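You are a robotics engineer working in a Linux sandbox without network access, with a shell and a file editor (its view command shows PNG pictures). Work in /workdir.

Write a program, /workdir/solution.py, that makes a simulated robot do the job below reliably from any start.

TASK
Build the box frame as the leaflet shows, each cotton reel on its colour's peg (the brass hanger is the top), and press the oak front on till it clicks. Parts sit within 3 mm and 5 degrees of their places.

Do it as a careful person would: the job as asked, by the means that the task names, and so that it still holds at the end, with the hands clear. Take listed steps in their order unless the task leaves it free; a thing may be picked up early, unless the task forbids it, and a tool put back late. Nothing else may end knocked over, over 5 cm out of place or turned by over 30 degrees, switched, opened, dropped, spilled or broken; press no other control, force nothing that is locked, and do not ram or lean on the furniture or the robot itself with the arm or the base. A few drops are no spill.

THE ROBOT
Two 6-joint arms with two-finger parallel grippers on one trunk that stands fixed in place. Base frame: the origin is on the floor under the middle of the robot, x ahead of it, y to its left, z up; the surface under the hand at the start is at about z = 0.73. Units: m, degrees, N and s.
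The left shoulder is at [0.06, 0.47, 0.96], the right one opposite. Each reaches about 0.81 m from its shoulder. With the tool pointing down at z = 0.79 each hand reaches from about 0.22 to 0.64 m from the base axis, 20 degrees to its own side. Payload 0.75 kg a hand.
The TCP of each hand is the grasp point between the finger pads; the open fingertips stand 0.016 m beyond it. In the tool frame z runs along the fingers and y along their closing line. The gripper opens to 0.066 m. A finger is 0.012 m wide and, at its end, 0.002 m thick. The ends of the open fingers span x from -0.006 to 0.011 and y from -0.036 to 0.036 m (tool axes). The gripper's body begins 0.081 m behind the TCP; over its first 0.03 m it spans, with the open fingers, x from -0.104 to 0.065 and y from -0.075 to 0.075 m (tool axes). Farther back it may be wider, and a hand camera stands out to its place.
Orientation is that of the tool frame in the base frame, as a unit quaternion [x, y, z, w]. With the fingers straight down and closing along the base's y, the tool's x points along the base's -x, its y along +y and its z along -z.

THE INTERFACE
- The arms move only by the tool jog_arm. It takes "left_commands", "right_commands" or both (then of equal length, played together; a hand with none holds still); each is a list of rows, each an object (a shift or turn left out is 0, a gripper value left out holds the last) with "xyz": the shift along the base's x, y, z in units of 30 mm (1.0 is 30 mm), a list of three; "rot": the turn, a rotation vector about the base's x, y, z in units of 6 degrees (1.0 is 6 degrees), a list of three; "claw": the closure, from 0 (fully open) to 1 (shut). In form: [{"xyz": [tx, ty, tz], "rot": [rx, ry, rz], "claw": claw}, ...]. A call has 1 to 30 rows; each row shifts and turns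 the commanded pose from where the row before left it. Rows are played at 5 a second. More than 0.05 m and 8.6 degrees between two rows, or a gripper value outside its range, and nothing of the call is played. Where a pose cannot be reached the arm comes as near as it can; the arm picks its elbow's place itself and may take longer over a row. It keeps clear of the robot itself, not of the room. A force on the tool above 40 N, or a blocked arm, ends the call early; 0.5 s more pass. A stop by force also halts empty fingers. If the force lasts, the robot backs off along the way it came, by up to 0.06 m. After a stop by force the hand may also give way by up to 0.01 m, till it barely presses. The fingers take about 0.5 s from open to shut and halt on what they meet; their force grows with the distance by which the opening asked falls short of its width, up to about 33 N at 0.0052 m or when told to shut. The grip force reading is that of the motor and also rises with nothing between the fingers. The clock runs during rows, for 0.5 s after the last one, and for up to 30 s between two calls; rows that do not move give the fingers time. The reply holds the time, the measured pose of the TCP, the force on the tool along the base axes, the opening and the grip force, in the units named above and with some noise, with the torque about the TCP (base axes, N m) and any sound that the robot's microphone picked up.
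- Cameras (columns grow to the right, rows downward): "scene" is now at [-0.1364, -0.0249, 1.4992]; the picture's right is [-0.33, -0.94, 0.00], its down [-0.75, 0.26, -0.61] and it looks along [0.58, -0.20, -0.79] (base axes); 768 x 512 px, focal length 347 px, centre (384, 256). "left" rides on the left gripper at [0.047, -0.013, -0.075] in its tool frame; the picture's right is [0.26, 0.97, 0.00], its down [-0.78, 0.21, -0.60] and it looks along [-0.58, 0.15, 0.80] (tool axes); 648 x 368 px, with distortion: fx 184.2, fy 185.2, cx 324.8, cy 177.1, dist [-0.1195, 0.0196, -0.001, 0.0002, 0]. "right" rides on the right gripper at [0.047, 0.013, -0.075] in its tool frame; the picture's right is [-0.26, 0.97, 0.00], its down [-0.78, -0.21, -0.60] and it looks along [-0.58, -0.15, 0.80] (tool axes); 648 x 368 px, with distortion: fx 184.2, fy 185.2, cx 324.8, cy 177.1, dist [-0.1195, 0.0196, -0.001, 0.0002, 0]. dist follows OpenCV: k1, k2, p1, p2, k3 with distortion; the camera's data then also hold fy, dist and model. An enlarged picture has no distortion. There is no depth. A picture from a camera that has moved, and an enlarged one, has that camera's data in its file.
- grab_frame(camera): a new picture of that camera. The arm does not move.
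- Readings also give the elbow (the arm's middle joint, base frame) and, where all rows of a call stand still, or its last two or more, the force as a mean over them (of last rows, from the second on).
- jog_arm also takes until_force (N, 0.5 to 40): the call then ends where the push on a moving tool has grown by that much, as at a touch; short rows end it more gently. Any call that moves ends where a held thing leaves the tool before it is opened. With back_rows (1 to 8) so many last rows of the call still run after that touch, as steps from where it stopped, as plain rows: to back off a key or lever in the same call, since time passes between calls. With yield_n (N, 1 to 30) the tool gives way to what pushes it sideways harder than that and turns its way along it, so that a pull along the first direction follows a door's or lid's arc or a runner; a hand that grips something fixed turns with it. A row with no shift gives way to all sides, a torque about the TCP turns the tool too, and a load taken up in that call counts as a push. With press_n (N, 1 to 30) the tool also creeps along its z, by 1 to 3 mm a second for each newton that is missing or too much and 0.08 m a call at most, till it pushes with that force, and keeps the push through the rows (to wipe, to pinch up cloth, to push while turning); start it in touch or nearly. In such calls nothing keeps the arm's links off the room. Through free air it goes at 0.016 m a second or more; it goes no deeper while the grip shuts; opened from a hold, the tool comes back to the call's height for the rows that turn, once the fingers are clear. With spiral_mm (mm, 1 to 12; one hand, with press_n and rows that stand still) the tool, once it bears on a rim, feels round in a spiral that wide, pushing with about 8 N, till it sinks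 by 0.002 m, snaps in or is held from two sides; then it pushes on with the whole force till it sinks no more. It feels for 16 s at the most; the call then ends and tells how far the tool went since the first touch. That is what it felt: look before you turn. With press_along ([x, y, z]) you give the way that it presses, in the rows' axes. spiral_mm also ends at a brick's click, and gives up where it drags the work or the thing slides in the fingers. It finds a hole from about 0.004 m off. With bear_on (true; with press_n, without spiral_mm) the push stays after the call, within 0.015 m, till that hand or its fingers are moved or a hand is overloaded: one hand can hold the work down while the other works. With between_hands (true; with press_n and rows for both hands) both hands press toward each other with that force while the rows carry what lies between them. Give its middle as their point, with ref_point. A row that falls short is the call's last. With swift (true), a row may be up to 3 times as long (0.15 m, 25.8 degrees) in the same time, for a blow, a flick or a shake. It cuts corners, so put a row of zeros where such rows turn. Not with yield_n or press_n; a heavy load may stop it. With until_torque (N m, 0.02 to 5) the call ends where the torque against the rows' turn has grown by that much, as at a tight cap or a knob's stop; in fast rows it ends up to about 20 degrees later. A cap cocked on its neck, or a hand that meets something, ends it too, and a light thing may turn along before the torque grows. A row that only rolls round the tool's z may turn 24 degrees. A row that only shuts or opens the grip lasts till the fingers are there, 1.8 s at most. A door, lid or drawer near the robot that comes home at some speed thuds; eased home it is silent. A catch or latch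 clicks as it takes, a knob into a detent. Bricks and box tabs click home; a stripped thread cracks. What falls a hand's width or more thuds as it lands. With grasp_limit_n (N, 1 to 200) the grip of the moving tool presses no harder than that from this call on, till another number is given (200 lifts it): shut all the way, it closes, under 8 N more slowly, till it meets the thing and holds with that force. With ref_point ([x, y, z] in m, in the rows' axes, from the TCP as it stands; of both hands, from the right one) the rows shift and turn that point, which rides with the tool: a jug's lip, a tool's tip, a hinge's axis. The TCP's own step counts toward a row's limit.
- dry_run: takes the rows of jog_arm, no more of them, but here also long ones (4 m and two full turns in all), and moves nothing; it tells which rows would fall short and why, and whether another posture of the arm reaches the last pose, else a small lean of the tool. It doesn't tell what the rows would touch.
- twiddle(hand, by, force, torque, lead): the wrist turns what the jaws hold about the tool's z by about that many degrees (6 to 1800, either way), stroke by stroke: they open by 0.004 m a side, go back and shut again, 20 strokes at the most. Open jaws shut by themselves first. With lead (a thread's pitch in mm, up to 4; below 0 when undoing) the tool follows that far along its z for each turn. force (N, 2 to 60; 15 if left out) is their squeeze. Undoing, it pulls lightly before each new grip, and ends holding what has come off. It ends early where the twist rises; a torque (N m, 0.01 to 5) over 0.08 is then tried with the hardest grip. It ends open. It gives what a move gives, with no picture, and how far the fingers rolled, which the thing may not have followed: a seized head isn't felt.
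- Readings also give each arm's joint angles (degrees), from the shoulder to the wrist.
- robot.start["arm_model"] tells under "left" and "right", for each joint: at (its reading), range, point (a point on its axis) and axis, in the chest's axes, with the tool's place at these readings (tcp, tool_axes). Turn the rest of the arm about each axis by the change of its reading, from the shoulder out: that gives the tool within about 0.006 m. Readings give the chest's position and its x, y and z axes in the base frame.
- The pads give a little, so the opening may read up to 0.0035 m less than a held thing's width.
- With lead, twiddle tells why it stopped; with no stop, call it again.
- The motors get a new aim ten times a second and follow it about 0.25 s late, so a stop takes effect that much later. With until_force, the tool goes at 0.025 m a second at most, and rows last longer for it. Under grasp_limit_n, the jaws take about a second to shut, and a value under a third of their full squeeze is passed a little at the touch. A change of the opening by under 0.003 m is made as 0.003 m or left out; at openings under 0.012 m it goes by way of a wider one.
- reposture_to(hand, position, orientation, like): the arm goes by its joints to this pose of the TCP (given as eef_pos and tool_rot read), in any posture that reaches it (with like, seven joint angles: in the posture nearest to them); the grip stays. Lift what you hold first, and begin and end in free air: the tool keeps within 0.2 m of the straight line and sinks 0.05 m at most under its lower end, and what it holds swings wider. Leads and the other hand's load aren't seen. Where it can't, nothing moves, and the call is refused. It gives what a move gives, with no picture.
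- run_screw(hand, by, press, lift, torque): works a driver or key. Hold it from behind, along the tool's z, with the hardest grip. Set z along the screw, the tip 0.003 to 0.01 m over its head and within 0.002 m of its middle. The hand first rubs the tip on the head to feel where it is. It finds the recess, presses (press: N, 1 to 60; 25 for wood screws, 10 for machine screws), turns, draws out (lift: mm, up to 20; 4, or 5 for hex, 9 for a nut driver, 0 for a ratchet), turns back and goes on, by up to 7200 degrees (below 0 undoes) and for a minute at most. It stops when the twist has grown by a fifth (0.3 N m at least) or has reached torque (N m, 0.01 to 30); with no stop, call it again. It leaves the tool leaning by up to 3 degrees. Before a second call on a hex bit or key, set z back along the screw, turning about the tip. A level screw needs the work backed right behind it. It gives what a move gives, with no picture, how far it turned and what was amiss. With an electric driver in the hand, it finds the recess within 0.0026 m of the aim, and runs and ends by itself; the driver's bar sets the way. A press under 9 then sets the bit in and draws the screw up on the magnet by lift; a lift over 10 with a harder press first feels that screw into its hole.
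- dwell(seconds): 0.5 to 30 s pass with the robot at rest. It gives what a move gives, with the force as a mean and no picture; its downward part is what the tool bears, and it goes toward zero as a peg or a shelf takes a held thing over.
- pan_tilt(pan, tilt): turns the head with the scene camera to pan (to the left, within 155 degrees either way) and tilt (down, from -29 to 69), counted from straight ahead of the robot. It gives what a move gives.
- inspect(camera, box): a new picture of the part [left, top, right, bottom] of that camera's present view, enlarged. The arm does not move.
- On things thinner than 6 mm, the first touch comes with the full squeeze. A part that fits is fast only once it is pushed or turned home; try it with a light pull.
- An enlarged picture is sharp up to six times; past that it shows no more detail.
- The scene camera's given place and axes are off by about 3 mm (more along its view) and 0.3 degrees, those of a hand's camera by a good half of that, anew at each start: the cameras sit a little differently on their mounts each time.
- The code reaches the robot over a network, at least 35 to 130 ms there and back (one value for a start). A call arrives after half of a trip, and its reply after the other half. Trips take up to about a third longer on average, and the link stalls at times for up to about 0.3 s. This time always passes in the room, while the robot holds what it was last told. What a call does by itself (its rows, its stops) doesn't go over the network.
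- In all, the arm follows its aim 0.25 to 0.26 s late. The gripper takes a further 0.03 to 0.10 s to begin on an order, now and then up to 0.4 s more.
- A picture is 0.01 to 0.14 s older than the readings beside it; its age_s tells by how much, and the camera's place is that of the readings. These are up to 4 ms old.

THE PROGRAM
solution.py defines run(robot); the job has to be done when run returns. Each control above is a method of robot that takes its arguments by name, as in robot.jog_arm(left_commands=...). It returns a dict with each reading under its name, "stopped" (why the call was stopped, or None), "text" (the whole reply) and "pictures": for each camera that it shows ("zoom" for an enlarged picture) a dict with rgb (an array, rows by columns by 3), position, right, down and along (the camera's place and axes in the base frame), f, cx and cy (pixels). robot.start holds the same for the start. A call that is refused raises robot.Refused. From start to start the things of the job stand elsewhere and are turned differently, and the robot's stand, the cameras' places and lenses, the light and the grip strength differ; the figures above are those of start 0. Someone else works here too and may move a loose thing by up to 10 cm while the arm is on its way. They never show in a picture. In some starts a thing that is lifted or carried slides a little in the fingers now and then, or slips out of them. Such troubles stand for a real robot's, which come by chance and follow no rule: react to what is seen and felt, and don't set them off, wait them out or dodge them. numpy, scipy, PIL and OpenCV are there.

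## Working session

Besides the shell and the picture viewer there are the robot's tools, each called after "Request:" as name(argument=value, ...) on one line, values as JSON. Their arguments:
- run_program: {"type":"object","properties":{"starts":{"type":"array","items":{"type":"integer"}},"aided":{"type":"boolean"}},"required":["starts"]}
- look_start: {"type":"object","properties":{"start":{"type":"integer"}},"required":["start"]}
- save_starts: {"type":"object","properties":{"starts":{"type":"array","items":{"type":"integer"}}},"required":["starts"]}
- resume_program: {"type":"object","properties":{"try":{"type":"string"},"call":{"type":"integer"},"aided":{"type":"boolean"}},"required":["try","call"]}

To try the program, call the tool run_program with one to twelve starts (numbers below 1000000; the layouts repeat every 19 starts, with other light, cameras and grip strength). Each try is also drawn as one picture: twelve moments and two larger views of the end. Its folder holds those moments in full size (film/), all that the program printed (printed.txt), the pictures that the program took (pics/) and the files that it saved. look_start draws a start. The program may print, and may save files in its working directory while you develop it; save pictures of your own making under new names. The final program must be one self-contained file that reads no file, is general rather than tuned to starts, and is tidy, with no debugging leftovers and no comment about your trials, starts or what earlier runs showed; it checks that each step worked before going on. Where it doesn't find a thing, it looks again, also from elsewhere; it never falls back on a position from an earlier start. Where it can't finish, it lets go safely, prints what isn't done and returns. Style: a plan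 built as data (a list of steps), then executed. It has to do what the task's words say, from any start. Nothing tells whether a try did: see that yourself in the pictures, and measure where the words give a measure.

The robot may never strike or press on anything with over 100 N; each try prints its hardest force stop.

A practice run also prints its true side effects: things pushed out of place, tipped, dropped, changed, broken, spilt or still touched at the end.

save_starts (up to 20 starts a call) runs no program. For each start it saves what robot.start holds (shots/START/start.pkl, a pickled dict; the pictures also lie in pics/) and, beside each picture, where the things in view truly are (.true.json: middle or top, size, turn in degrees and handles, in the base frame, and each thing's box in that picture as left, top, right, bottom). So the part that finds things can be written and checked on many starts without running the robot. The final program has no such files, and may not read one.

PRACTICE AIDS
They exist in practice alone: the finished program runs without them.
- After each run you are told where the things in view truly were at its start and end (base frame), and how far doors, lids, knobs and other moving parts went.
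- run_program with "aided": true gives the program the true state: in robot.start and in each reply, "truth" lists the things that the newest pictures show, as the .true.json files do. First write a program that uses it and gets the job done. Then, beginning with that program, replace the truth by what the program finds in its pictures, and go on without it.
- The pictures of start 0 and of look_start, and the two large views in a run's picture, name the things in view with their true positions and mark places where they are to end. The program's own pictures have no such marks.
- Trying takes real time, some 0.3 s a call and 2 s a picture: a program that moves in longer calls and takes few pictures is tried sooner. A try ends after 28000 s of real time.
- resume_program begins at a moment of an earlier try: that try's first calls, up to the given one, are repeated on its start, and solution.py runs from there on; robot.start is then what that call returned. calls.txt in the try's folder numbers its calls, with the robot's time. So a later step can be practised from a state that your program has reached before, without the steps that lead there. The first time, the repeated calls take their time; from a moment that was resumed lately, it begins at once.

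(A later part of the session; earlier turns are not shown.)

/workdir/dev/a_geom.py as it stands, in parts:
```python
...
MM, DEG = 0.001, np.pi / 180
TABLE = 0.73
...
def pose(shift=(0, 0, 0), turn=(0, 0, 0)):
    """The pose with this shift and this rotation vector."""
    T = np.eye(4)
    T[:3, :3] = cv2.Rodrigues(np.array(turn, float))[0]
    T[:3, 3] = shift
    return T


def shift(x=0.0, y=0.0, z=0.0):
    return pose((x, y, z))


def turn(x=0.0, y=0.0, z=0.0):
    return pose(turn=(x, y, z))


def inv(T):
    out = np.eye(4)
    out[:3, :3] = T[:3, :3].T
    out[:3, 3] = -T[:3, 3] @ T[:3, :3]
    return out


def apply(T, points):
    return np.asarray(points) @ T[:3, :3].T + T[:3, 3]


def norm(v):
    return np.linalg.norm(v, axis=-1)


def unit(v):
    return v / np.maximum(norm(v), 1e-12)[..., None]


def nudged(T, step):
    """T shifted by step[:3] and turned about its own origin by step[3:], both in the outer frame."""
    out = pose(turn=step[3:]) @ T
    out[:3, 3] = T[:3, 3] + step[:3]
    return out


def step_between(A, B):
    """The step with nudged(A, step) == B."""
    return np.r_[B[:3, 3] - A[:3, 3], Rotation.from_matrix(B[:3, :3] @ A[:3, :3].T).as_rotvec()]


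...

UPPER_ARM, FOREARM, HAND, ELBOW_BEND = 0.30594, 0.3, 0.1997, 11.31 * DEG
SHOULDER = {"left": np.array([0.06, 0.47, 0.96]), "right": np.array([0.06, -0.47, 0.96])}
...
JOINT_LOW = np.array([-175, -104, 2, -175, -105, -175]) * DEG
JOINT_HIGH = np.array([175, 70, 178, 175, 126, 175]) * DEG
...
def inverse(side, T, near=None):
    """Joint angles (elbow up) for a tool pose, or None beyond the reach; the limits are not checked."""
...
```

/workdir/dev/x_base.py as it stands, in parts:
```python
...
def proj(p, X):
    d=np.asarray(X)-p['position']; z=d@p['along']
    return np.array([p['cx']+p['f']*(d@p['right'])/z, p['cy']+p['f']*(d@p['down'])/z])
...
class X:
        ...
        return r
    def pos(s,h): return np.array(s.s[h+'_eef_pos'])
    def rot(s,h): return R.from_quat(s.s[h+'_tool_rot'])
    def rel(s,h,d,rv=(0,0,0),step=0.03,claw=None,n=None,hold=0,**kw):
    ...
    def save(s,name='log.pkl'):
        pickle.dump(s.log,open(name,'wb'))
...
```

```bash
cd /workdir; sed -i 's/0.30594, 0.3, 0.1997, 11.31 \* DEG/0.3061, 0.3002, 0.2001, 11.16 * DEG/' dev/a_geom.py
cat > dev/b_solids.py <<'EOF'


# ---------------------------------------------------------------- bodies made of convex solids

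COLOURS = {
    "table": (150, 142, 130), "board": (125, 92, 58), "beech": (208, 158, 102), "felt": (178, 168, 140),
    "brass": (150, 115, 35), "paint": (235, 232, 220), "walnut": (108, 64, 44), "birch": (222, 188, 118),
    "oak": (185, 136, 70), "rack": (158, 134, 92), "robot": (52, 50, 48), "hole": (55, 40, 25),
    "red": (170, 45, 38), "orange": (220, 128, 42), "yellow": (225, 195, 50), "green": (58, 132, 55),
    "blue": (48, 88, 170), "purple": (110, 55, 142), "pink": (208, 126, 152), "black": (47, 46, 44),
    "white": (225, 222, 212),
}


class Solid:
    """The convex hull of some points, in one material."""

    def __init__(self, points, material):
        self.points, self.material = np.array(points, float), material
        hull = ConvexHull(self.points)
        _, first, face = np.unique(np.round(hull.equations * [1e3, 1e3, 1e3, 1e4] + 0.123), axis=0,
                                   return_index=True, return_inverse=True)
        face = face.ravel()
        self.planes = hull.equations[first]
        self.edges = np.array([(*np.delete(corners, k), face[i], face[j]) for i, corners in enumerate(hull.simplices)
                               for k, j in enumerate(hull.neighbors[i]) if i < j and face[i] != face[j]])
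        self.low, self.high = self.points.min(0), self.points.max(0)


class Body:
    """A rigid thing, with points along its edges to match against pictures."""

    def __init__(self, parts, spacing=3 * MM):
        self.solids = [Solid(*part) for part in parts]
        self.corners = np.vstack([s.points for s in self.solids])
        self.low, self.high = self.corners.min(0), self.corners.max(0)
        ends, shares, normals, lengths, first = [], [], [], [], 0
        for s in self.solids:
            for a, b, f, g in s.edges:
                length = norm(s.points[a] - s.points[b])
                count = max(1, round(length / spacing))
                shares += list((np.arange(count) + 0.5) / count)
                ends += [(first + a, first + b)] * count
                normals += [s.planes[[f, g], :3]] * count
                lengths += [length / count] * count
            first += len(s.points)
        self.ends, self.shares = np.array(ends), np.array(shares)[:, None]
        self.normals, self.lengths = np.array(normals), np.array(lengths)
        a, b = self.corners[self.ends.T]
        self.points, self.tangents = a + self.shares * (b - a), unit(b - a)


def meets_box(origin, slope, low, high):
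    a, b = (low - origin) * slope, (high - origin) * slope
    return np.maximum(np.minimum(a, b).max(1), 0) <= np.maximum(a, b).min(1)


def cast(eye, rays, scene):
    """Follow rays into a list of (body, pose) on the table: distance, expected log colour, index (-1: table)."""
    depth = np.where(rays[:, 2] < -1e-6, (TABLE - 0.02 - eye[2]) / np.minimum(rays[:, 2], -1e-6), 1e3)
    colour = np.tile(np.log(COLOURS["table"]), (len(rays), 1))
    owner = np.full(len(rays), -1)
    for index, (body, T) in enumerate(scene):
        origin, ways = apply(inv(T), eye), rays @ T[:3, :3]
        slope = 1 / np.where(np.abs(ways) < 1e-12, 1e-12, ways)
        near = np.flatnonzero(meets_box(origin, slope, body.low, body.high))
        slope = slope[near]
        for solid in body.solids if len(near) else ():
            ids = near[meets_box(origin, slope, solid.low, solid.high)]
            if not len(ids):
                continue
            rate = ways[ids] @ solid.planes[:, :3].T
            t = -(solid.planes[:, :3] @ origin + solid.planes[:, 3]) / np.where(rate == 0, 1e-12, rate)
            entries = np.where(rate < 0, t, -np.inf)
            entry = entries.max(1)
            hit = (entry > 0) & (entry < np.where(rate >= 0, t, np.inf).min(1)) & (entry < depth[ids])
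            upward = solid.planes[entries[hit].argmax(1), :3] @ T[2, :3]
            ids = ids[hit]
            depth[ids], owner[ids] = entry[hit], index
            colour[ids] = np.log(COLOURS[solid.material]) + 0.42 * (upward[:, None] - 1)
    return depth, colour, owner


def block(x0, x1, y0, y1, z0, z1):
    return list(itertools.product((x0, x1), (y0, y1), (z0, z1)))


def slabs(*layers):
    """The corners of centred rectangles, each given as (half x, half y, z)."""
    return [(i * x, j * y, z) for x, y, z in layers for i in (-1, 1) for j in (-1, 1)]


def lathe(rings, x=0.0, y=0.0, count=24):
    """The corners of circles about one upright axis, each given as (radius, z)."""
    grow = 1 + (np.pi / count) ** 2 / 3
    return [(x + grow * r * np.cos(a), y + grow * r * np.sin(a), z)
            for r, z in rings for a in np.arange(count) * 2 * np.pi / count]


def moulding(half_x, half_y, profile):
    """The four mitred sides of a rectangular frame; the profile is (outward from the half sizes, z)."""
    return ([[(i * (half_x + d), j * (half_y + d), z) for d, z in profile for j in (-1, 1)] for i in (-1, 1)]
            + [[(i * (half_x + d), j * (half_y + d), z) for d, z in profile for i in (-1, 1)] for j in (-1, 1)])


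def millimetres(parts):
    return [(np.array(points, float) * MM, material) for points, material in parts]
EOF
cat > dev/d_vision.py <<'EOF'


# ---------------------------------------------------------------- pictures, and fitting bodies to their edges

def camera_pose(picture):
    u, _, vt = np.linalg.svd(np.column_stack([picture["right"], picture["down"], picture["along"]]))
    T = shift(*picture["position"])
    T[:3, :3] = u @ vt
    return T


class View:
    """A picture with the pose that its camera is believed to have."""

    def __init__(self, picture, T=None):
        self.T = camera_pose(picture) if T is None else T
        self.rgb = cv2.GaussianBlur(np.asarray(picture["rgb"], np.float32), (0, 0), 0.6)
        self.size = np.array(self.rgb.shape[1::-1])
        self.focal = np.array([picture["f"], picture.get("fy", picture["f"])])
        self.centre = np.array([picture["cx"], picture["cy"]]) - 0.5
        self.lens = np.array(picture.get("dist", np.zeros(5)), float)

    @property
    def eye(self):
        return self.T[:3, 3]

    def distort(self, xy):
        k1, k2, p1, p2, k3 = self.lens
        x, y = xy[..., 0], xy[..., 1]
        r = x * x + y * y
        k = 1 + r * (k1 + r * (k2 + r * k3))
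        return np.stack([x * k + 2 * p1 * x * y + p2 * (r + 2 * x * x),
                         y * k + p1 * (r + 2 * y * y) + 2 * p2 * x * y], -1)

    def project(self, points):
        p = apply(inv(self.T), points)
        return self.distort(p[..., :2] / np.maximum(p[..., 2:], 1e-3)) * self.focal + self.centre

    def rays(self, pixels):
        seen = xy = (np.asarray(pixels) - self.centre) / self.focal
        for _ in range(25 if self.lens.any() else 0):
            xy = xy + 0.8 * (seen - self.distort(xy))
        return unit(np.concatenate([xy, np.ones_like(xy[..., :1])], -1)) @ self.T[:3, :3].T

    def on_plane(self, pixels, z):
        rays = self.rays(pixels)
        return self.eye + rays * (z - self.eye[2]) / rays[..., 2:]

    def shows(self, pixels, margin=3):
        return ((pixels > margin) & (pixels < self.size - 1 - margin)).all(-1)

    def sample(self, pixels):
        return cv2.remap(self.rgb, np.float32(np.clip(pixels, -9, 9999)), None, cv2.INTER_CUBIC,
                         borderMode=cv2.BORDER_REPLICATE)


# Brightness counts for less than hue, since shadows change it.
WEIGH_COLOUR = np.array([[1 / 3, 1 / 3, 1 / 3], [1.1, 0, -1.1], [0.9, -1.8, 0.9]]).T


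class Edges:
    """The edge points of a body that a view should show, and how well the picture answers beside each."""
    PITCH = 0.5

    def __init__(self, view, body, T, others, reach, most=900):
        points, R = apply(T, body.points), T[:3, :3]
        facing = np.einsum("nkj,nj->nk", body.normals, unit(view.eye - points) @ R) > 0.0
        sharp = (body.normals[:, 0] * body.normals[:, 1]).sum(1) < 0.85
        ids = np.flatnonzero(facing.any(1) & (sharp | ~facing.all(1)) & view.shows(view.project(points), 4))
        ids = ids[::1 + len(ids) // (4 * most)]
        points = points[ids]
        at = view.project(points)
        along = view.project(points + 1e-5 * body.tangents[ids] @ R.T) - at
        span = norm(along) * 1e5 * body.lengths[ids]
        across = unit(along)[:, ::-1] * [1, -1]
        rays = np.vstack([unit(points - view.eye), view.rays(at + 0.3 * across), view.rays(at - 0.3 * across),
                          view.rays(at + 1.5 * across), view.rays(at - 1.5 * across)])
        depth, colour, owner = cast(view.eye, rays, [(body, T)] + list(others))
        depth, owner, colour = depth.reshape(5, -1), owner.reshape(5, -1), (colour @ WEIGH_COLOUR).reshape(5, -1, 3)
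        distance = norm(points - view.eye)
        close, wide = colour[1] - colour[2], colour[3] - colour[4]
        keep = np.flatnonzero((depth[0] > distance - 0.3 * MM) & (norm(close) > 0.2) & (norm(wide) > 0.2)
                              & ((close * wide).sum(1) > 0.45 * (wide * wide).sum(1)) & (span > 0.7)
                              & ~((owner > 0) & (depth < distance - 2 * MM)).any(0))
        keep = keep[np.unique(np.linspace(0, len(keep) - 1, min(most, len(keep))).astype(int))]
        self.ids, self.points, self.at, self.across = ids[keep], points[keep], at[keep], across[keep]
        self.contrast = wide[keep]
        self.weight = np.clip(span[keep] / 4, 0, 1) * np.clip(norm(self.contrast) / 0.6, 0, 1)
        self.reach, self.view = reach, view
        moves = np.stack([((view.project(self.points + 1e-5 * e) - self.at) * self.across).sum(1) * 1e5
                          for e in np.eye(3)], 1)
        self.slopes = np.hstack([moves, np.cross(self.points - T[:3, 3], moves)])
        self.answer = self.read_profiles() if len(keep) else np.zeros((0, 4 * reach + 1))

    def read_profiles(self):
        """The change of colour across each edge, as a share of the expected one, at offsets within reach."""
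        offsets = np.arange(-self.reach - 1, self.reach + 1.01, self.PITCH)
        line = self.at[:, None] + offsets[:, None] * self.across[:, None]
        beside = (self.across[:, ::-1] * [-1, 1])[:, None]
        rgb = sum(self.view.sample(line + k * beside) for k in (-1, 0, 1)) / 3
        self.colours = rgb
        change = (rgb[:, 4:] - rgb[:, :-4]) / (gaussian_filter1d(rgb, 12, axis=1)[:, 2:-2] + 6) @ WEIGH_COLOUR
        ahead = np.einsum("nsc,nc->ns", change, unit(self.contrast))
        aside = np.sqrt(np.maximum((change ** 2).sum(2) - ahead ** 2, 0))
        return (ahead - 0.3 * aside) / (0.6 * np.clip(norm(self.contrast), 0.3, 1.5))[:, None]

    def nearest(self, window):
        """For each point the offset of the best edge near it, and how strong that is (0: none)."""
        r = self.answer
        offsets = (np.arange(1, r.shape[1] - 1) * self.PITCH) - self.reach
        peak = (r[:, 1:-1] >= r[:, :-2]) & (r[:, 1:-1] > r[:, 2:]) & (r[:, 1:-1] > 0.2) & (np.abs(offsets) <= window)
        merit = np.where(peak, np.minimum(r[:, 1:-1], 1.2) * np.exp(-(offsets / window) ** 2), 0)
        rows, k = np.arange(len(r)), merit.argmax(1)
        a, b, c = r[rows, k], r[rows, k + 1], r[rows, k + 2]
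        fine = np.clip(0.5 * (a - c) / np.minimum(a - 2 * b + c, -1e-6), -0.5, 0.5)
        return offsets[k] + fine * self.PITCH, np.where(merit[rows, k] > 0, np.clip(b / 0.6, 0, 1), 0)

    def search(self, freedom, rng):
        """The likeliest step, in units of the columns of freedom, by a narrowing random search."""
        pick = rng.permutation(len(self.at))[:300]
        slopes, weight, answer = self.slopes[pick] @ freedom, self.weight[pick], np.clip(self.answer[pick], 0, 0.7)
        answer[:, [0, -1]] = 0
        count = freedom.shape[1]
        stiffness = slopes.T @ slopes / len(pick)
        steps = np.vstack([np.zeros(count), rng.normal(size=(900, count))])
        for blur in np.geomspace(max(self.reach / 7, 1), 0.7, 6):
            soft = gaussian_filter1d(maximum_filter1d(answer, 1 + 2 * int(blur), axis=1), blur / self.PITCH, axis=1)
            jitter = np.linalg.cholesky(np.linalg.inv(stiffness / (0.7 * blur) ** 2 + 5 * np.eye(count)))
            for _ in range(2):
                k = np.clip(np.rint((steps @ slopes.T + self.reach) / self.PITCH), 0, soft.shape[1] - 1).astype(int)
                merit = soft[np.arange(len(pick)), k] @ weight / weight.sum() - 0.003 * (steps ** 2).sum(1)
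                best = steps[np.argsort(-merit)[:25]]
                steps = np.vstack([best, np.repeat(best, 12, 0) + rng.normal(size=(300, count)) @ jitter.T])
        return best[0]


class Fit:
    """A body's pose in a view, sought near a guess. The columns of freedom are the guess's likely errors."""

    def __init__(self, view, body, guess, freedom, others=()):
        self.T, self.match, self.count, self.spread = guess, 0.0, 0.0, freedom @ freedom.T
        rng = np.random.default_rng(0)
        step = np.zeros(freedom.shape[1])
        edges = Edges(view, body, guess, others, 4, 300)
        if len(edges.at) < 8:
            return
        reach = int(np.clip(2.5 * np.percentile(norm(edges.slopes @ freedom), 80), 4, 70))
        for share in (1, 0.3) if reach > 15 else (1,):
            edges = Edges(view, body, self.T, others, max(4, int(reach * share)), 300)
            if len(edges.at) < 8:
                return
            step += share * edges.search(share * freedom, rng)
            self.T = nudged(guess, freedom @ step)
        for window in (3, 2):
            self.edges = edges = Edges(view, body, self.T, others, 4)
            if len(edges.at) < 8:
                return
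            offset, strength = edges.nearest(window)
            slopes, more = edges.slopes @ freedom, np.zeros_like(step)
            for scale in window * np.array([0.5, 0.35, 0.25, 0.2, 0.2]):
                weight = edges.weight * strength / (1 + ((offset - slopes @ more) / scale) ** 2)
                stiffness = slopes.T @ (slopes * weight[:, None]) + np.eye(len(step))
                more = np.linalg.solve(stiffness, slopes.T @ (weight * offset) - step)
            step += more
            self.T = nudged(guess, freedom @ step)
        self.miss = offset - slopes @ more
        self.good = (strength > 0) & (np.abs(self.miss) < 1.0)
        self.count = edges.weight @ self.good
        self.match = self.count / edges.weight.sum()
        self.spread = freedom @ np.linalg.inv(stiffness) @ freedom.T


def loose(shifts, turns, T=None):
    """Freedom for a Fit: errors along and about the base's axes or those of T, in mm and degrees."""
    R = np.eye(3) if T is None else T[:3, :3]
    return np.kron(np.eye(2), R) * np.r_[np.ones(3) * shifts * MM, np.ones(3) * turns * DEG]
EOF
cat > dev/par.py <<'EOF'
# parametric shapes for measuring
def back_parts(P):
    g=lambda k:P[k]
    parts=[(slabs((122,107,0),(122,107,g('bz'))),'board'),
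      (slabs((g('px'),g('px')-15,g('bz')),(g('px'),g('px')-15,g('pz')-g('pc')),(g('px')-g('pc'),g('px')-15-g('pc'),g('pz'))),'felt')]
    parts+=[(p,'beech') for p in moulding(100,85,[(g('ri'),g('bz')),(g('ri'),g('rz')-g('c1z')),(g('ri')+g('c1'),g('rz')),(g('ro')-g('c2'),g('rz')),(g('ro'),g('rz')-g('c2z')),(g('ro'),g('bz'))])]
    parts+=[(lathe([(g('pr'),g('pz')),(g('pr'),g('ph')-g('pt')),(g('pr2'),g('ph'))],i*g('dx'),j*g('dy'),16),'beech') for i in(-1,0,1) for j in (-1,0,1)]
    parts.append((lathe([(g('hr'),0),(g('hr'),g('hz'))],0,g('hy'),16)+block(-g('hw'),g('hw'),106,107,0,g('hz')),'brass'))
    return millimetres(parts)
BACK0=dict(bz=8,px=94.6,pz=18,pc=0.8,ri=3.5,ro=7.5,rz=18,c1=2,c1z=2,c2=0.8,c2z=0.8,pr=3,pr2=1.6,ph=38,pt=3,dx=65,dy=55,hr=13,hy=123,hz=1.5,hw=22)
def finger_parts(P,sg):
    g=lambda k:P[k]
    pts=[(x,sg*y,z) for x,y,z in [(g('x0'),0,16),(g('x1'),0,16),(g('x0'),g('t0'),16),(g('x1'),g('t0'),16),(g('X0'),g('i'),-40),(g('X1'),g('i'),-40),(g('X2'),g('t1'),-40),(g('X3'),g('t1'),-40)]]
    return millimetres([(pts,'robot')])
FING0=dict(x0=-3,x1=3,t0=2,X0=-24,X1=24,t1=22,X2=-20,X3=20,i=0)
EOF
cat > dev/tools.py <<'EOF'
import sys,pickle,json,glob,os,time
from PIL import Image
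for f in sorted(glob.glob('/workdir/dev/[a-w]_*.py')): exec(compile(open(f).read(),f,'exec'))
exec(open('/workdir/dev/par.py').read())
np.set_printoptions(precision=2,suppress=True,linewidth=200)
def load(f):
    f=f[:-4] if f.endswith('.png') else f
    p=json.load(open(f+'.json')); p['rgb']=np.array(Image.open(f+'.png').convert('RGB')); return p
def draw(view,items,sc=2,crop=None):
    im=cv2.resize(np.clip(view.rgb,0,255).astype('u1'),None,fx=sc,fy=sc,interpolation=cv2.INTER_CUBIC)
    for it in items:
        if isinstance(it,Fit):
            if not hasattr(it,'edges'): continue
            pts,good=it.edges.at,it.good
        elif isinstance(it,Edges): pts,good=it.at,np.full(len(it.at),2)
        else: pts,good=np.atleast_2d(it),np.full(len(np.atleast_2d(it)),2)
        for p,g in zip(pts,good):
            u,v=np.rint((p+0.5)*sc-0.5).astype(int)
            if 0<=u<im.shape[1]-1 and 0<=v<im.shape[0]-1: im[v:v+(2 if sc>1 else 1),u:u+(2 if sc>1 else 1)]=[(255,0,0),(0,255,0),(0,255,255)][int(g)]
    if crop: im=im[int(crop[1]*sc):int(crop[3]*sc),int(crop[0]*sc):int(crop[2]*sc)]
    return im
def sheet(ims,cols,out='/tmp/a.png'):
    h=max(i.shape[0] for i in ims); w=max(i.shape[1] for i in ims); rows=(len(ims)+cols-1)//cols
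    M=np.zeros((rows*h,cols*w,3),'u1')
    for k,i in enumerate(ims): M[k//cols*h:k//cols*h+i.shape[0],k%cols*w:k%cols*w+i.shape[1]]=i
    Image.fromarray(M).save(out)
def label(im,t):
    im=np.ascontiguousarray(im); cv2.putText(im,str(t),(3,14),0,0.5,(255,0,255),1); return im
U=np.array([1e3]*3+[1/DEG]*3)
def rd(r,h): return pose(r[h+'_eef_pos'],Rotation.from_quat(r[h+'_tool_rot']).as_rotvec())
EOF
cat > /tmp/t.py <<'EOF'
exec(open('/workdir/dev/tools.py').read())
for h in ('left','right'):
    A=[]
    for i in range(20):
        s=pickle.load(open(f'/workdir/shots/{i}/start.pkl','rb')); A.append(step_between(np.eye(4),inv(rd(s,h))@camera_pose(s['pictures'][h])))
    print(h,np.mean(A,0)*U,np.std(A,0)*U,np.round(np.mean(A,0),5).tolist()); M=pose(np.mean(A,0)[:3],np.mean(A,0)[3:])
B=Body(back_parts(BACK0)); T=pose((0.3415,-0.126,0.73),(0,0,-94*DEG))
v=View(load('/workdir/runs/003_start0/pics/005_zoom')); t=time.time(); f=Fit(v,B,T,loose(4,[.3,.3,1])); print(time.time()-t,f.match,f.count,step_between(T,f.T)*U); ims=[draw(v,[f],1.5)]
v=View(load('/workdir/runs/004_start0/pics/050_right')); tool=v.T@inv(M)
F=[(Body(finger_parts(FING0,sg)),tool@shift(y=sg*0.033)) for sg in (-1,1)]
t=time.time(); f=Fit(v,B,T,loose(6,2),F); print(time.time()-t,f.match,f.count,step_between(T,f.T)*U); ims.append(draw(v,[f]+[Edges(v,*x,[],4) for x in F],2))
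sheet(ims,1)
EOF
python3 /tmp/t.py
```

```text
left [ 46.55 -12.49 -76.83 -31.14 -23.95  72.43] [0.14 0.15 0.16 0.05 0.07 0.06] [0.04655, -0.01249, -0.07683, -0.54358, -0.41792, 1.26411]
right [ 46.85  12.14 -75.34 -25.66 -33.39 100.79] [0.16 0.18 0.17 0.1  0.1  0.06] [0.04685, 0.01214, -0.07534, -0.44782, -0.5827, 1.75914]
0.13127493858337402 0.8349828164935669 546.8634398513532 [-2.8  -3.86 -0.71 -0.22  0.13  0.27]
0.13127541542053223 0.9562658946062085 465.271767256434 [ 6.91  3.06 -4.38 -0.49 -2.53  3.41]
```

View /tmp/a.png

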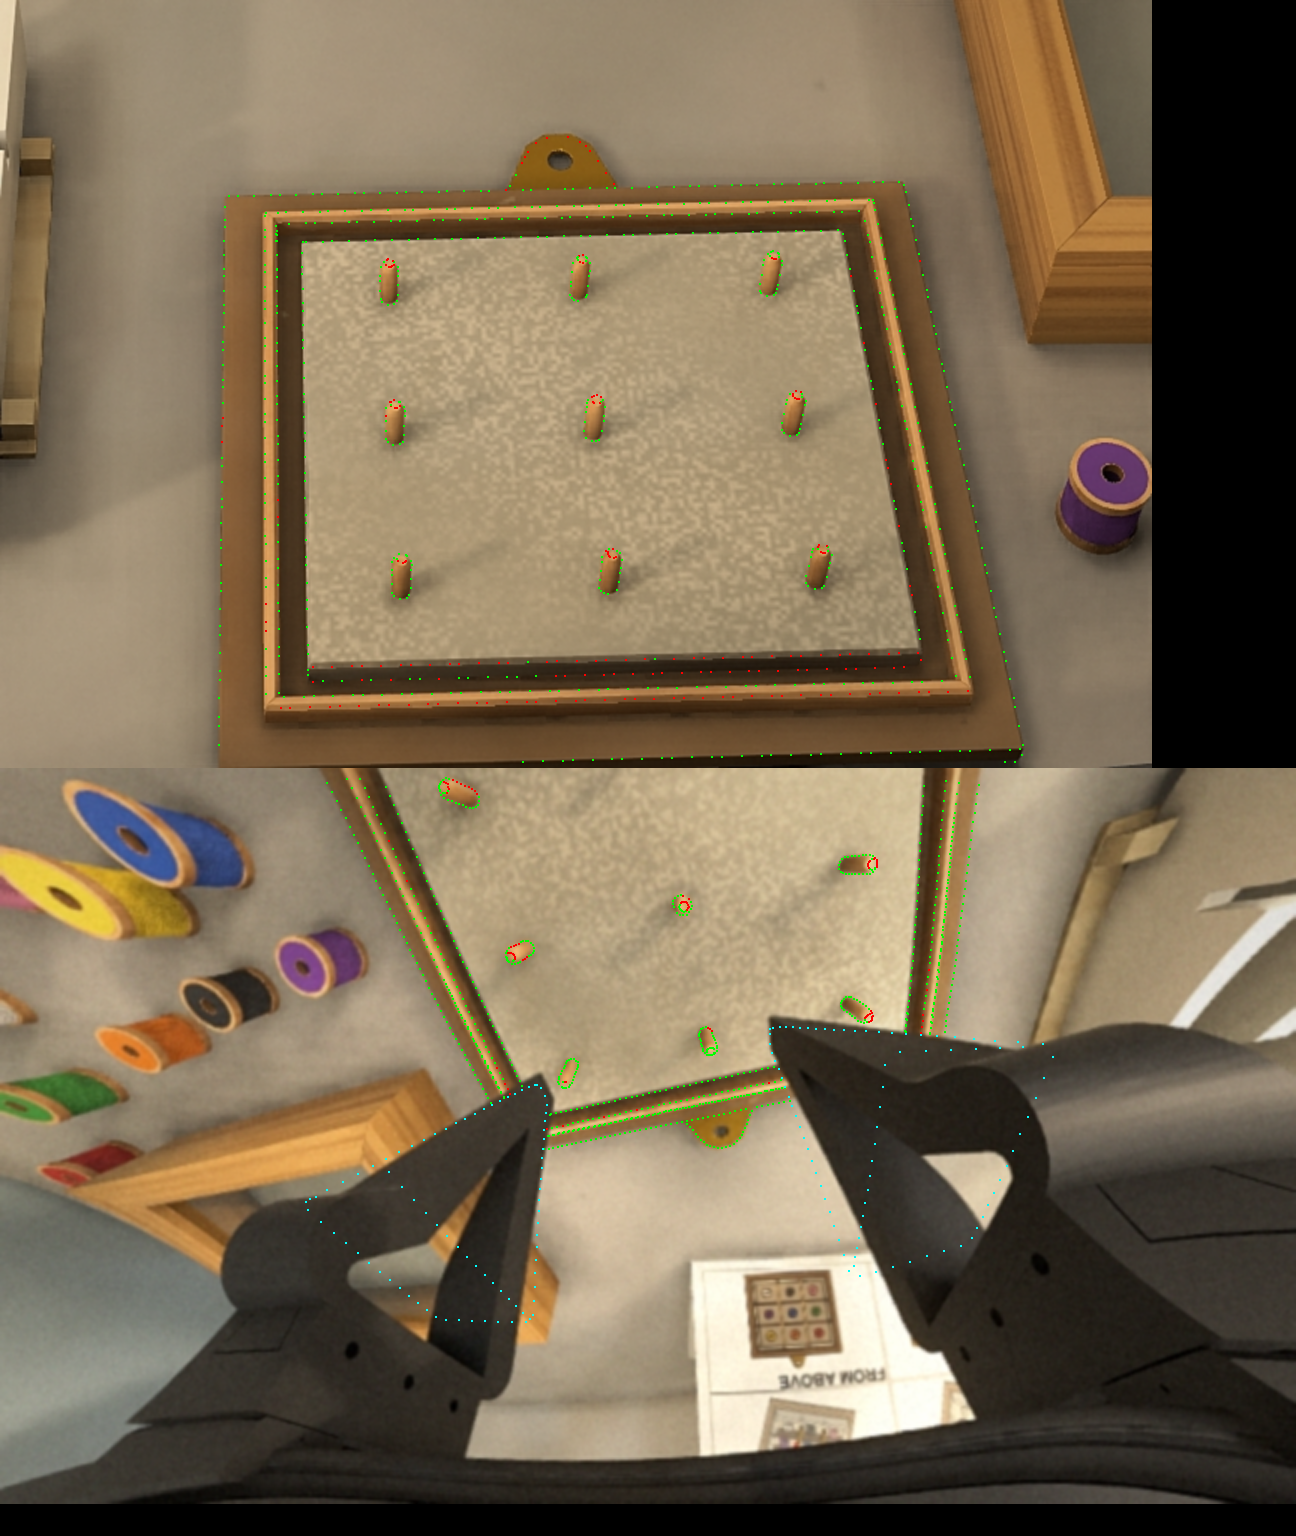

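```bash
cd /workdir; cat > dev/x_base2.py <<'EOF'
import pickle,time
np.set_printoptions(precision=2,suppress=True,linewidth=200)
U=np.array([1e3]*3+[1/DEG]*3)
def tool(p,yaw=0,lean=0,roll=0): return pose(p,(0,0,yaw*DEG))@turn(y=np.pi-lean*DEG)@turn(x=roll*DEG)
class X:
    def __init__(s,robot):
        s.r=robot; s.s=dict(robot.start); s.log=[]; s.cmd={h:s.read(h) for h in SHOULDER}
    def call(s,name,tag=None,**kw):
        r=getattr(s.r,name)(**kw)
        s.s.update({k:v for k,v in r.items() if k!='pictures'})
        s.log.append(dict(name=name,tag=tag,kw=kw,cmd=dict(s.cmd),s={k:v for k,v in s.s.items() if k not in('pictures','arm_model')},pictures=r['pictures']))
        if r['stopped']: print(len(s.log),'STOPPED',r['stopped'])
        return r
    def read(s,h): return pose(s.s[h+'_eef_pos'],Rotation.from_quat(s.s[h+'_tool_rot']).as_rotvec())
    def play(s,h,Ts,claw=None,**kw):
        for k in range(0,len(Ts),30):
            rows=[]
            for T in Ts[k:k+30]:
                d=step_between(s.cmd[h],T); s.cmd[h]=T; rows.append({'xyz':list(d[:3]/0.03),'rot':list(d[3:]/6/DEG)})
                if claw is not None: rows[-1]['claw']=claw
            r=s.call('jog_arm',**{h+'_commands':rows},**kw)
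        return r
    def go(s,h,T,step=0.03,**kw):
        d=step_between(s.cmd[h],T); n=int(max(1,np.ceil(norm(d[:3])/step),np.ceil(norm(d[3:])/8/DEG)))
        return s.play(h,[nudged(s.cmd[h],d*(k+1)/n) for k in range(n)],**kw)
    def sz(s,p,P,w,tag=None):
        d=np.asarray(P)-p['position']; z=d@p['along']; u,v=p['cx']+p['f']*(d@p['right'])/z, p['cy']+p['f']*(d@p['down'])/z
        w=w*p['f']/347; hh=w*2/3; u=np.clip(u,w/2,768-w/2); v=np.clip(v,hh/2,512-hh/2)
        return s.call('inspect',tag,camera='scene',box=[int(u-w/2),int(v-hh/2),int(u+w/2),int(v+hh/2)])
    def save(s): pickle.dump(s.log,open('log.pkl','wb'))
def truth_box(t):
    y=t['yaw']*DEG; T=pose((*t['centre'][:2],TABLE),(0,0,y)); return T@shift(y=-0.0145)
EOF
cat dev/a_geom.py dev/x_base2.py - > solution.py <<'EOF'
def run(robot):
    x=X(robot); t0=time.time(); tr=robot.start['truth']; B=truth_box(tr[0]); rng=np.random.default_rng(1)
    x.go('left',tool([0.33,0.5,1.05])); x.go('right',tool([0.27,-0.62,1.12])); x.call('pan_tilt',pan=-5,tilt=47)
    p=x.call('grab_frame','scene',camera='scene')['pictures']['scene']
    x.sz(p,B[:3,3]+[0.33,0.07,0.1],200,'leaflet'); x.sz(p,B[:3,3],160,'box'); x.sz(p,tr[4]['centre'],170,'rack'); x.sz(p,[tr[10]['centre'][0]+0.1,-0.4,0.75],230,'front')
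    for h in ('right','left'):
        n=0
        x.go(h,tool([0.35,SHOULDER[h][1]*0.6,0.95]))
        while n<28:
            if h=='right': c=B[:3,3] if n%4 else np.array([tr[10]['centre'][0]+0.06,-0.38,0])
            else: c=np.array(tr[4]['centre']) if n%2 else B[:3,3]+[0,0.05,0]
            P=np.r_[c[:2]+rng.uniform(-0.09,0.06,2),rng.uniform(0.84,0.88)]
            az=np.arctan2(*(P-SHOULDER[h])[1::-1])/DEG
            T=tool(P,az+rng.uniform(-65,65),rng.uniform(-10,42),rng.uniform(-5,5))
            q=inverse(h,T)
            if q is None or q[2]<35*DEG or (q<JOINT_LOW+.1).any() or (q>JOINT_HIGH-.1).any() or q[4]<15*DEG or abs(q[3])>1.5: continue
            n+=1; x.go(h,T,claw=[0,0.4,0.6,0.9][n%7%4]); x.call('grab_frame','cal',camera=h)
        x.go(h,tool([0.33,SHOULDER[h][1],1.05]))
    print(time.time()-t0,x.s['t'])
    x.save()
EOF
```

```text
(no output)
```

Request:
run_program(starts=[5,3,18], aided=true)

```text
start 5: the program ran to its end; ended at 162 s after 124 calls; force stops 1, the hardest at 49 N; side effects: none; picture: runs/006_start5/film.png
truly, at the start (base frame, m): box frame back middle [0.435, -0.069, 0.749], turned -87.0 degrees; long lining strip middle [0.443, 0.125, 0.757], turned 15.0 degrees; long lining strip middle [0.434, 0.16, 0.757], turned 15.0 degrees; short lining strip middle [0.424, 0.195, 0.757], turned 15.0 degrees; short lining strip middle [0.415, 0.23, 0.757], turned 15.0 degrees; long divider middle [0.406, 0.265, 0.752], turned 15.0 degrees; long divider middle [0.397, 0.299, 0.752], turned 15.0 degrees; short divider middle [0.387, 0.334, 0.752], turned 15.0 degrees; short divider middle [0.378, 0.369, 0.752], turned 15.0 degrees; red cotton reel middle [0.304, -0.527, 0.744], turned -116.0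 degrees; orange cotton reel middle [0.322, -0.39, 0.744], turned -97.0 degrees; yellow cotton reel middle [0.263, -0.313, 0.744], turned -82.0 degrees; green cotton reel middle [0.239, -0.472, 0.744], turned -102.0 degrees; blue cotton reel middle [0.249, -0.228, 0.744], turned -122.0 degrees; purple cotton reel middle [0.322, -0.272, 0.744], turned -89.0 degrees; pink cotton reel middle [0.255, -0.358, 0.744], turned 1.0 degrees
truly, at the end (base frame, m): box frame back middle [0.435, -0.069, 0.749], turned -87.0 degrees; long lining strip middle [0.443, 0.125, 0.757], turned 15.0 degrees; long lining strip middle [0.434, 0.16, 0.757], turned 15.0 degrees; short lining strip middle [0.424, 0.195, 0.757], turned 15.0 degrees; short lining strip middle [0.415, 0.23, 0.757], turned 15.0 degrees; long divider middle [0.406, 0.265, 0.752], turned 15.0 degrees; long divider middle [0.397, 0.299, 0.752], turned 15.0 degrees; short divider middle [0.387, 0.334, 0.752], turned 15.0 degrees; short divider middle [0.378, 0.369, 0.752], turned 15.0 degrees; red cotton reel middle [0.304, -0.527, 0.744], turned -116.0 degrees; orange cotton reel middle [0.322, -0.39, 0.744], turned -97.0 degrees; yellow cotton reel middle [0.263, -0.313, 0.744], turned -82.0 degrees; green cotton reel middle [0.239, -0.472, 0.744], turned -102.0 degrees; blue cotton reel middle [0.249, -0.228, 0.744], turned -122.0 degrees; purple cotton reel middle [0.322, -0.272, 0.744], turned -89.0 degrees; pink cotton reel middle [0.255, -0.358, 0.744], turned 1.0 degrees
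2 STOPPED stopped in row 16 (right hand): the force on the tool passed its limit at 49 N (the readings are from after the stop); the commanded pose is now the measured one
81.19923901557922 162.4

start 3: the program ran to its end; ended at 159 s after 124 calls; force stops 1, the hardest at 49 N; side effects: none; picture: runs/006_start3/film.png
truly, at the start (base frame, m): box frame back middle [0.524, -0.053, 0.749], turned -90.0 degrees; long lining strip middle [0.497, 0.144, 0.757], turned 20.0 degrees; long lining strip middle [0.485, 0.178, 0.757], turned 20.0 degrees; short lining strip middle [0.473, 0.212, 0.757], turned 20.0 degrees; short lining strip middle [0.461, 0.245, 0.757], turned 20.0 degrees; long divider middle [0.448, 0.279, 0.752], turned 20.0 degrees; long divider middle [0.436, 0.313, 0.752], turned 20.0 degrees; short divider middle [0.424, 0.347, 0.752], turned 20.0 degrees; short divider middle [0.412, 0.381, 0.752], turned 20.0 degrees; red cotton reel middle [0.337, -0.506, 0.744], turned -113.0 degrees; orange cotton reel middle [0.408, -0.385, 0.744], turned -90.0 degrees; yellow cotton reel middle [0.331, -0.307, 0.744], turned -78.0 degrees; green cotton reel middle [0.401, -0.435, 0.744], turned -81.0 degrees; blue cotton reel middle [0.358, -0.161, 0.744], turned -144.0 degrees; purple cotton reel middle [0.401, -0.281, 0.744], turned -66.0 degrees; pink cotton reel middle [0.364, -0.368, 0.744], turned -89.0 degrees
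truly, at the end (base frame, m): box frame back middle [0.524, -0.053, 0.749], turned -90.0 degrees; long lining strip middle [0.497, 0.144, 0.757], turned 20.0 degrees; long lining strip middle [0.485, 0.178, 0.757], turned 20.0 degrees; short lining strip middle [0.473, 0.212, 0.757], turned 20.0 degrees; short lining strip middle [0.461, 0.245, 0.757], turned 20.0 degrees; long divider middle [0.448, 0.279, 0.752], turned 20.0 degrees; long divider middle [0.436, 0.313, 0.752], turned 20.0 degrees; short divider middle [0.424, 0.347, 0.752], turned 20.0 degrees; short divider middle [0.412, 0.381, 0.752], turned 20.0 degrees; red cotton reel middle [0.337, -0.506, 0.744], turned -113.0 degrees; orange cotton reel middle [0.408, -0.385, 0.744], turned -90.0 degrees; yellow cotton reel middle [0.331, -0.307, 0.744], turned -78.0 degrees; green cotton reel middle [0.401, -0.435, 0.744], turned -81.0 degrees; blue cotton reel middle [0.358, -0.161, 0.744], turned -144.0 degrees; purple cotton reel middle [0.401, -0.281, 0.744], turned -66.0 degrees; pink cotton reel middle [0.364, -0.368, 0.744], turned -89.0 degrees
2 STOPPED stopped in row 16 (right hand): the force on the tool passed its limit at 49 N (the readings are from after the stop); the commanded pose is now the measured one
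81.20011067390442 159.0

start 18: the program ran to its end; ended at 165 s after 124 calls; force stops 1, the hardest at 50 N; side effects: none; picture: runs/006_start18/film.png
truly, at the start (base frame, m): box frame back middle [0.372, -0.072, 0.749], turned -179.0 degrees; long lining strip middle [0.469, 0.139, 0.757], turned 6.0 degrees; long lining strip middle [0.465, 0.175, 0.757], turned 6.0 degrees; short lining strip middle [0.461, 0.211, 0.757], turned 6.0 degrees; short lining strip middle [0.458, 0.247, 0.757], turned 6.0 degrees; long divider middle [0.454, 0.282, 0.752], turned 6.0 degrees; long divider middle [0.451, 0.318, 0.752], turned 6.0 degrees; short divider middle [0.447, 0.354, 0.752], turned 6.0 degrees; short divider middle [0.444, 0.39, 0.752], turned 6.0 degrees; red cotton reel middle [0.4, -0.554, 0.744], turned 64.0 degrees; orange cotton reel middle [0.31, -0.381, 0.744], turned -107.0 degrees; yellow cotton reel middle [0.256, -0.288, 0.744], turned -83.0 degrees; green cotton reel middle [0.34, -0.495, 0.744], turned -65.0 degrees; blue cotton reel middle [0.251, -0.242, 0.744], turned -97.0 degrees; purple cotton reel middle [0.318, -0.249, 0.744], turned -64.0 degrees; pink cotton reel middle [0.25, -0.345, 0.744], turned 177.0 degrees
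truly, at the end (base frame, m): box frame back middle [0.372, -0.072, 0.749], turned -179.0 degrees; long lining strip middle [0.469, 0.139, 0.757], turned 6.0 degrees; long lining strip middle [0.465, 0.175, 0.757], turned 6.0 degrees; short lining strip middle [0.461, 0.211, 0.757], turned 6.0 degrees; short lining strip middle [0.458, 0.247, 0.757], turned 6.0 degrees; long divider middle [0.454, 0.282, 0.752], turned 6.0 degrees; long divider middle [0.451, 0.318, 0.752], turned 6.0 degrees; short divider middle [0.447, 0.354, 0.752], turned 6.0 degrees; short divider middle [0.444, 0.39, 0.752], turned 6.0 degrees; red cotton reel middle [0.4, -0.554, 0.744], turned 64.0 degrees; orange cotton reel middle [0.31, -0.381, 0.744], turned -107.0 degrees; yellow cotton reel middle [0.256, -0.288, 0.744], turned -83.0 degrees; green cotton reel middle [0.34, -0.495, 0.744], turned -65.0 degrees; blue cotton reel middle [0.251, -0.242, 0.744], turned -97.0 degrees; purple cotton reel middle [0.318, -0.249, 0.744], turned -64.0 degrees; pink cotton reel middle [0.25, -0.345, 0.744], turned 177.0 degrees
2 STOPPED stopped in row 13 (right hand): the force on the tool passed its limit at 50 N (the readings are from after the stop); the commanded pose is now the measured one
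81.21467852592468 164.7
```

```bash
cd /workdir; cat > /tmp/t.py <<'EOF'
exec(open('/workdir/dev/tools.py').read())
ims=[]
for s in (5,3,18):
    L=pickle.load(open(f'/workdir/runs/006_start{s}/log.pkl','rb'))
    print(L[1]['s']['right_eef_pos'],L[1]['s']['right_force'])
    ims.append(L[4]['pictures']['zoom']['rgb'])
ims.append(L[3]['pictures']['scene']['rgb'])
sheet(ims,2)
EOF
python3 /tmp/t.py
```

```text
[0.2721, -0.5815, 1.1221] [0.7, 2.9, 7.1]
[0.2747, -0.5758, 1.1211] [0.1, 2.7, 0.6]
[0.2778, -0.5799, 1.119] [-0.1, 1.7, 4.6]
```

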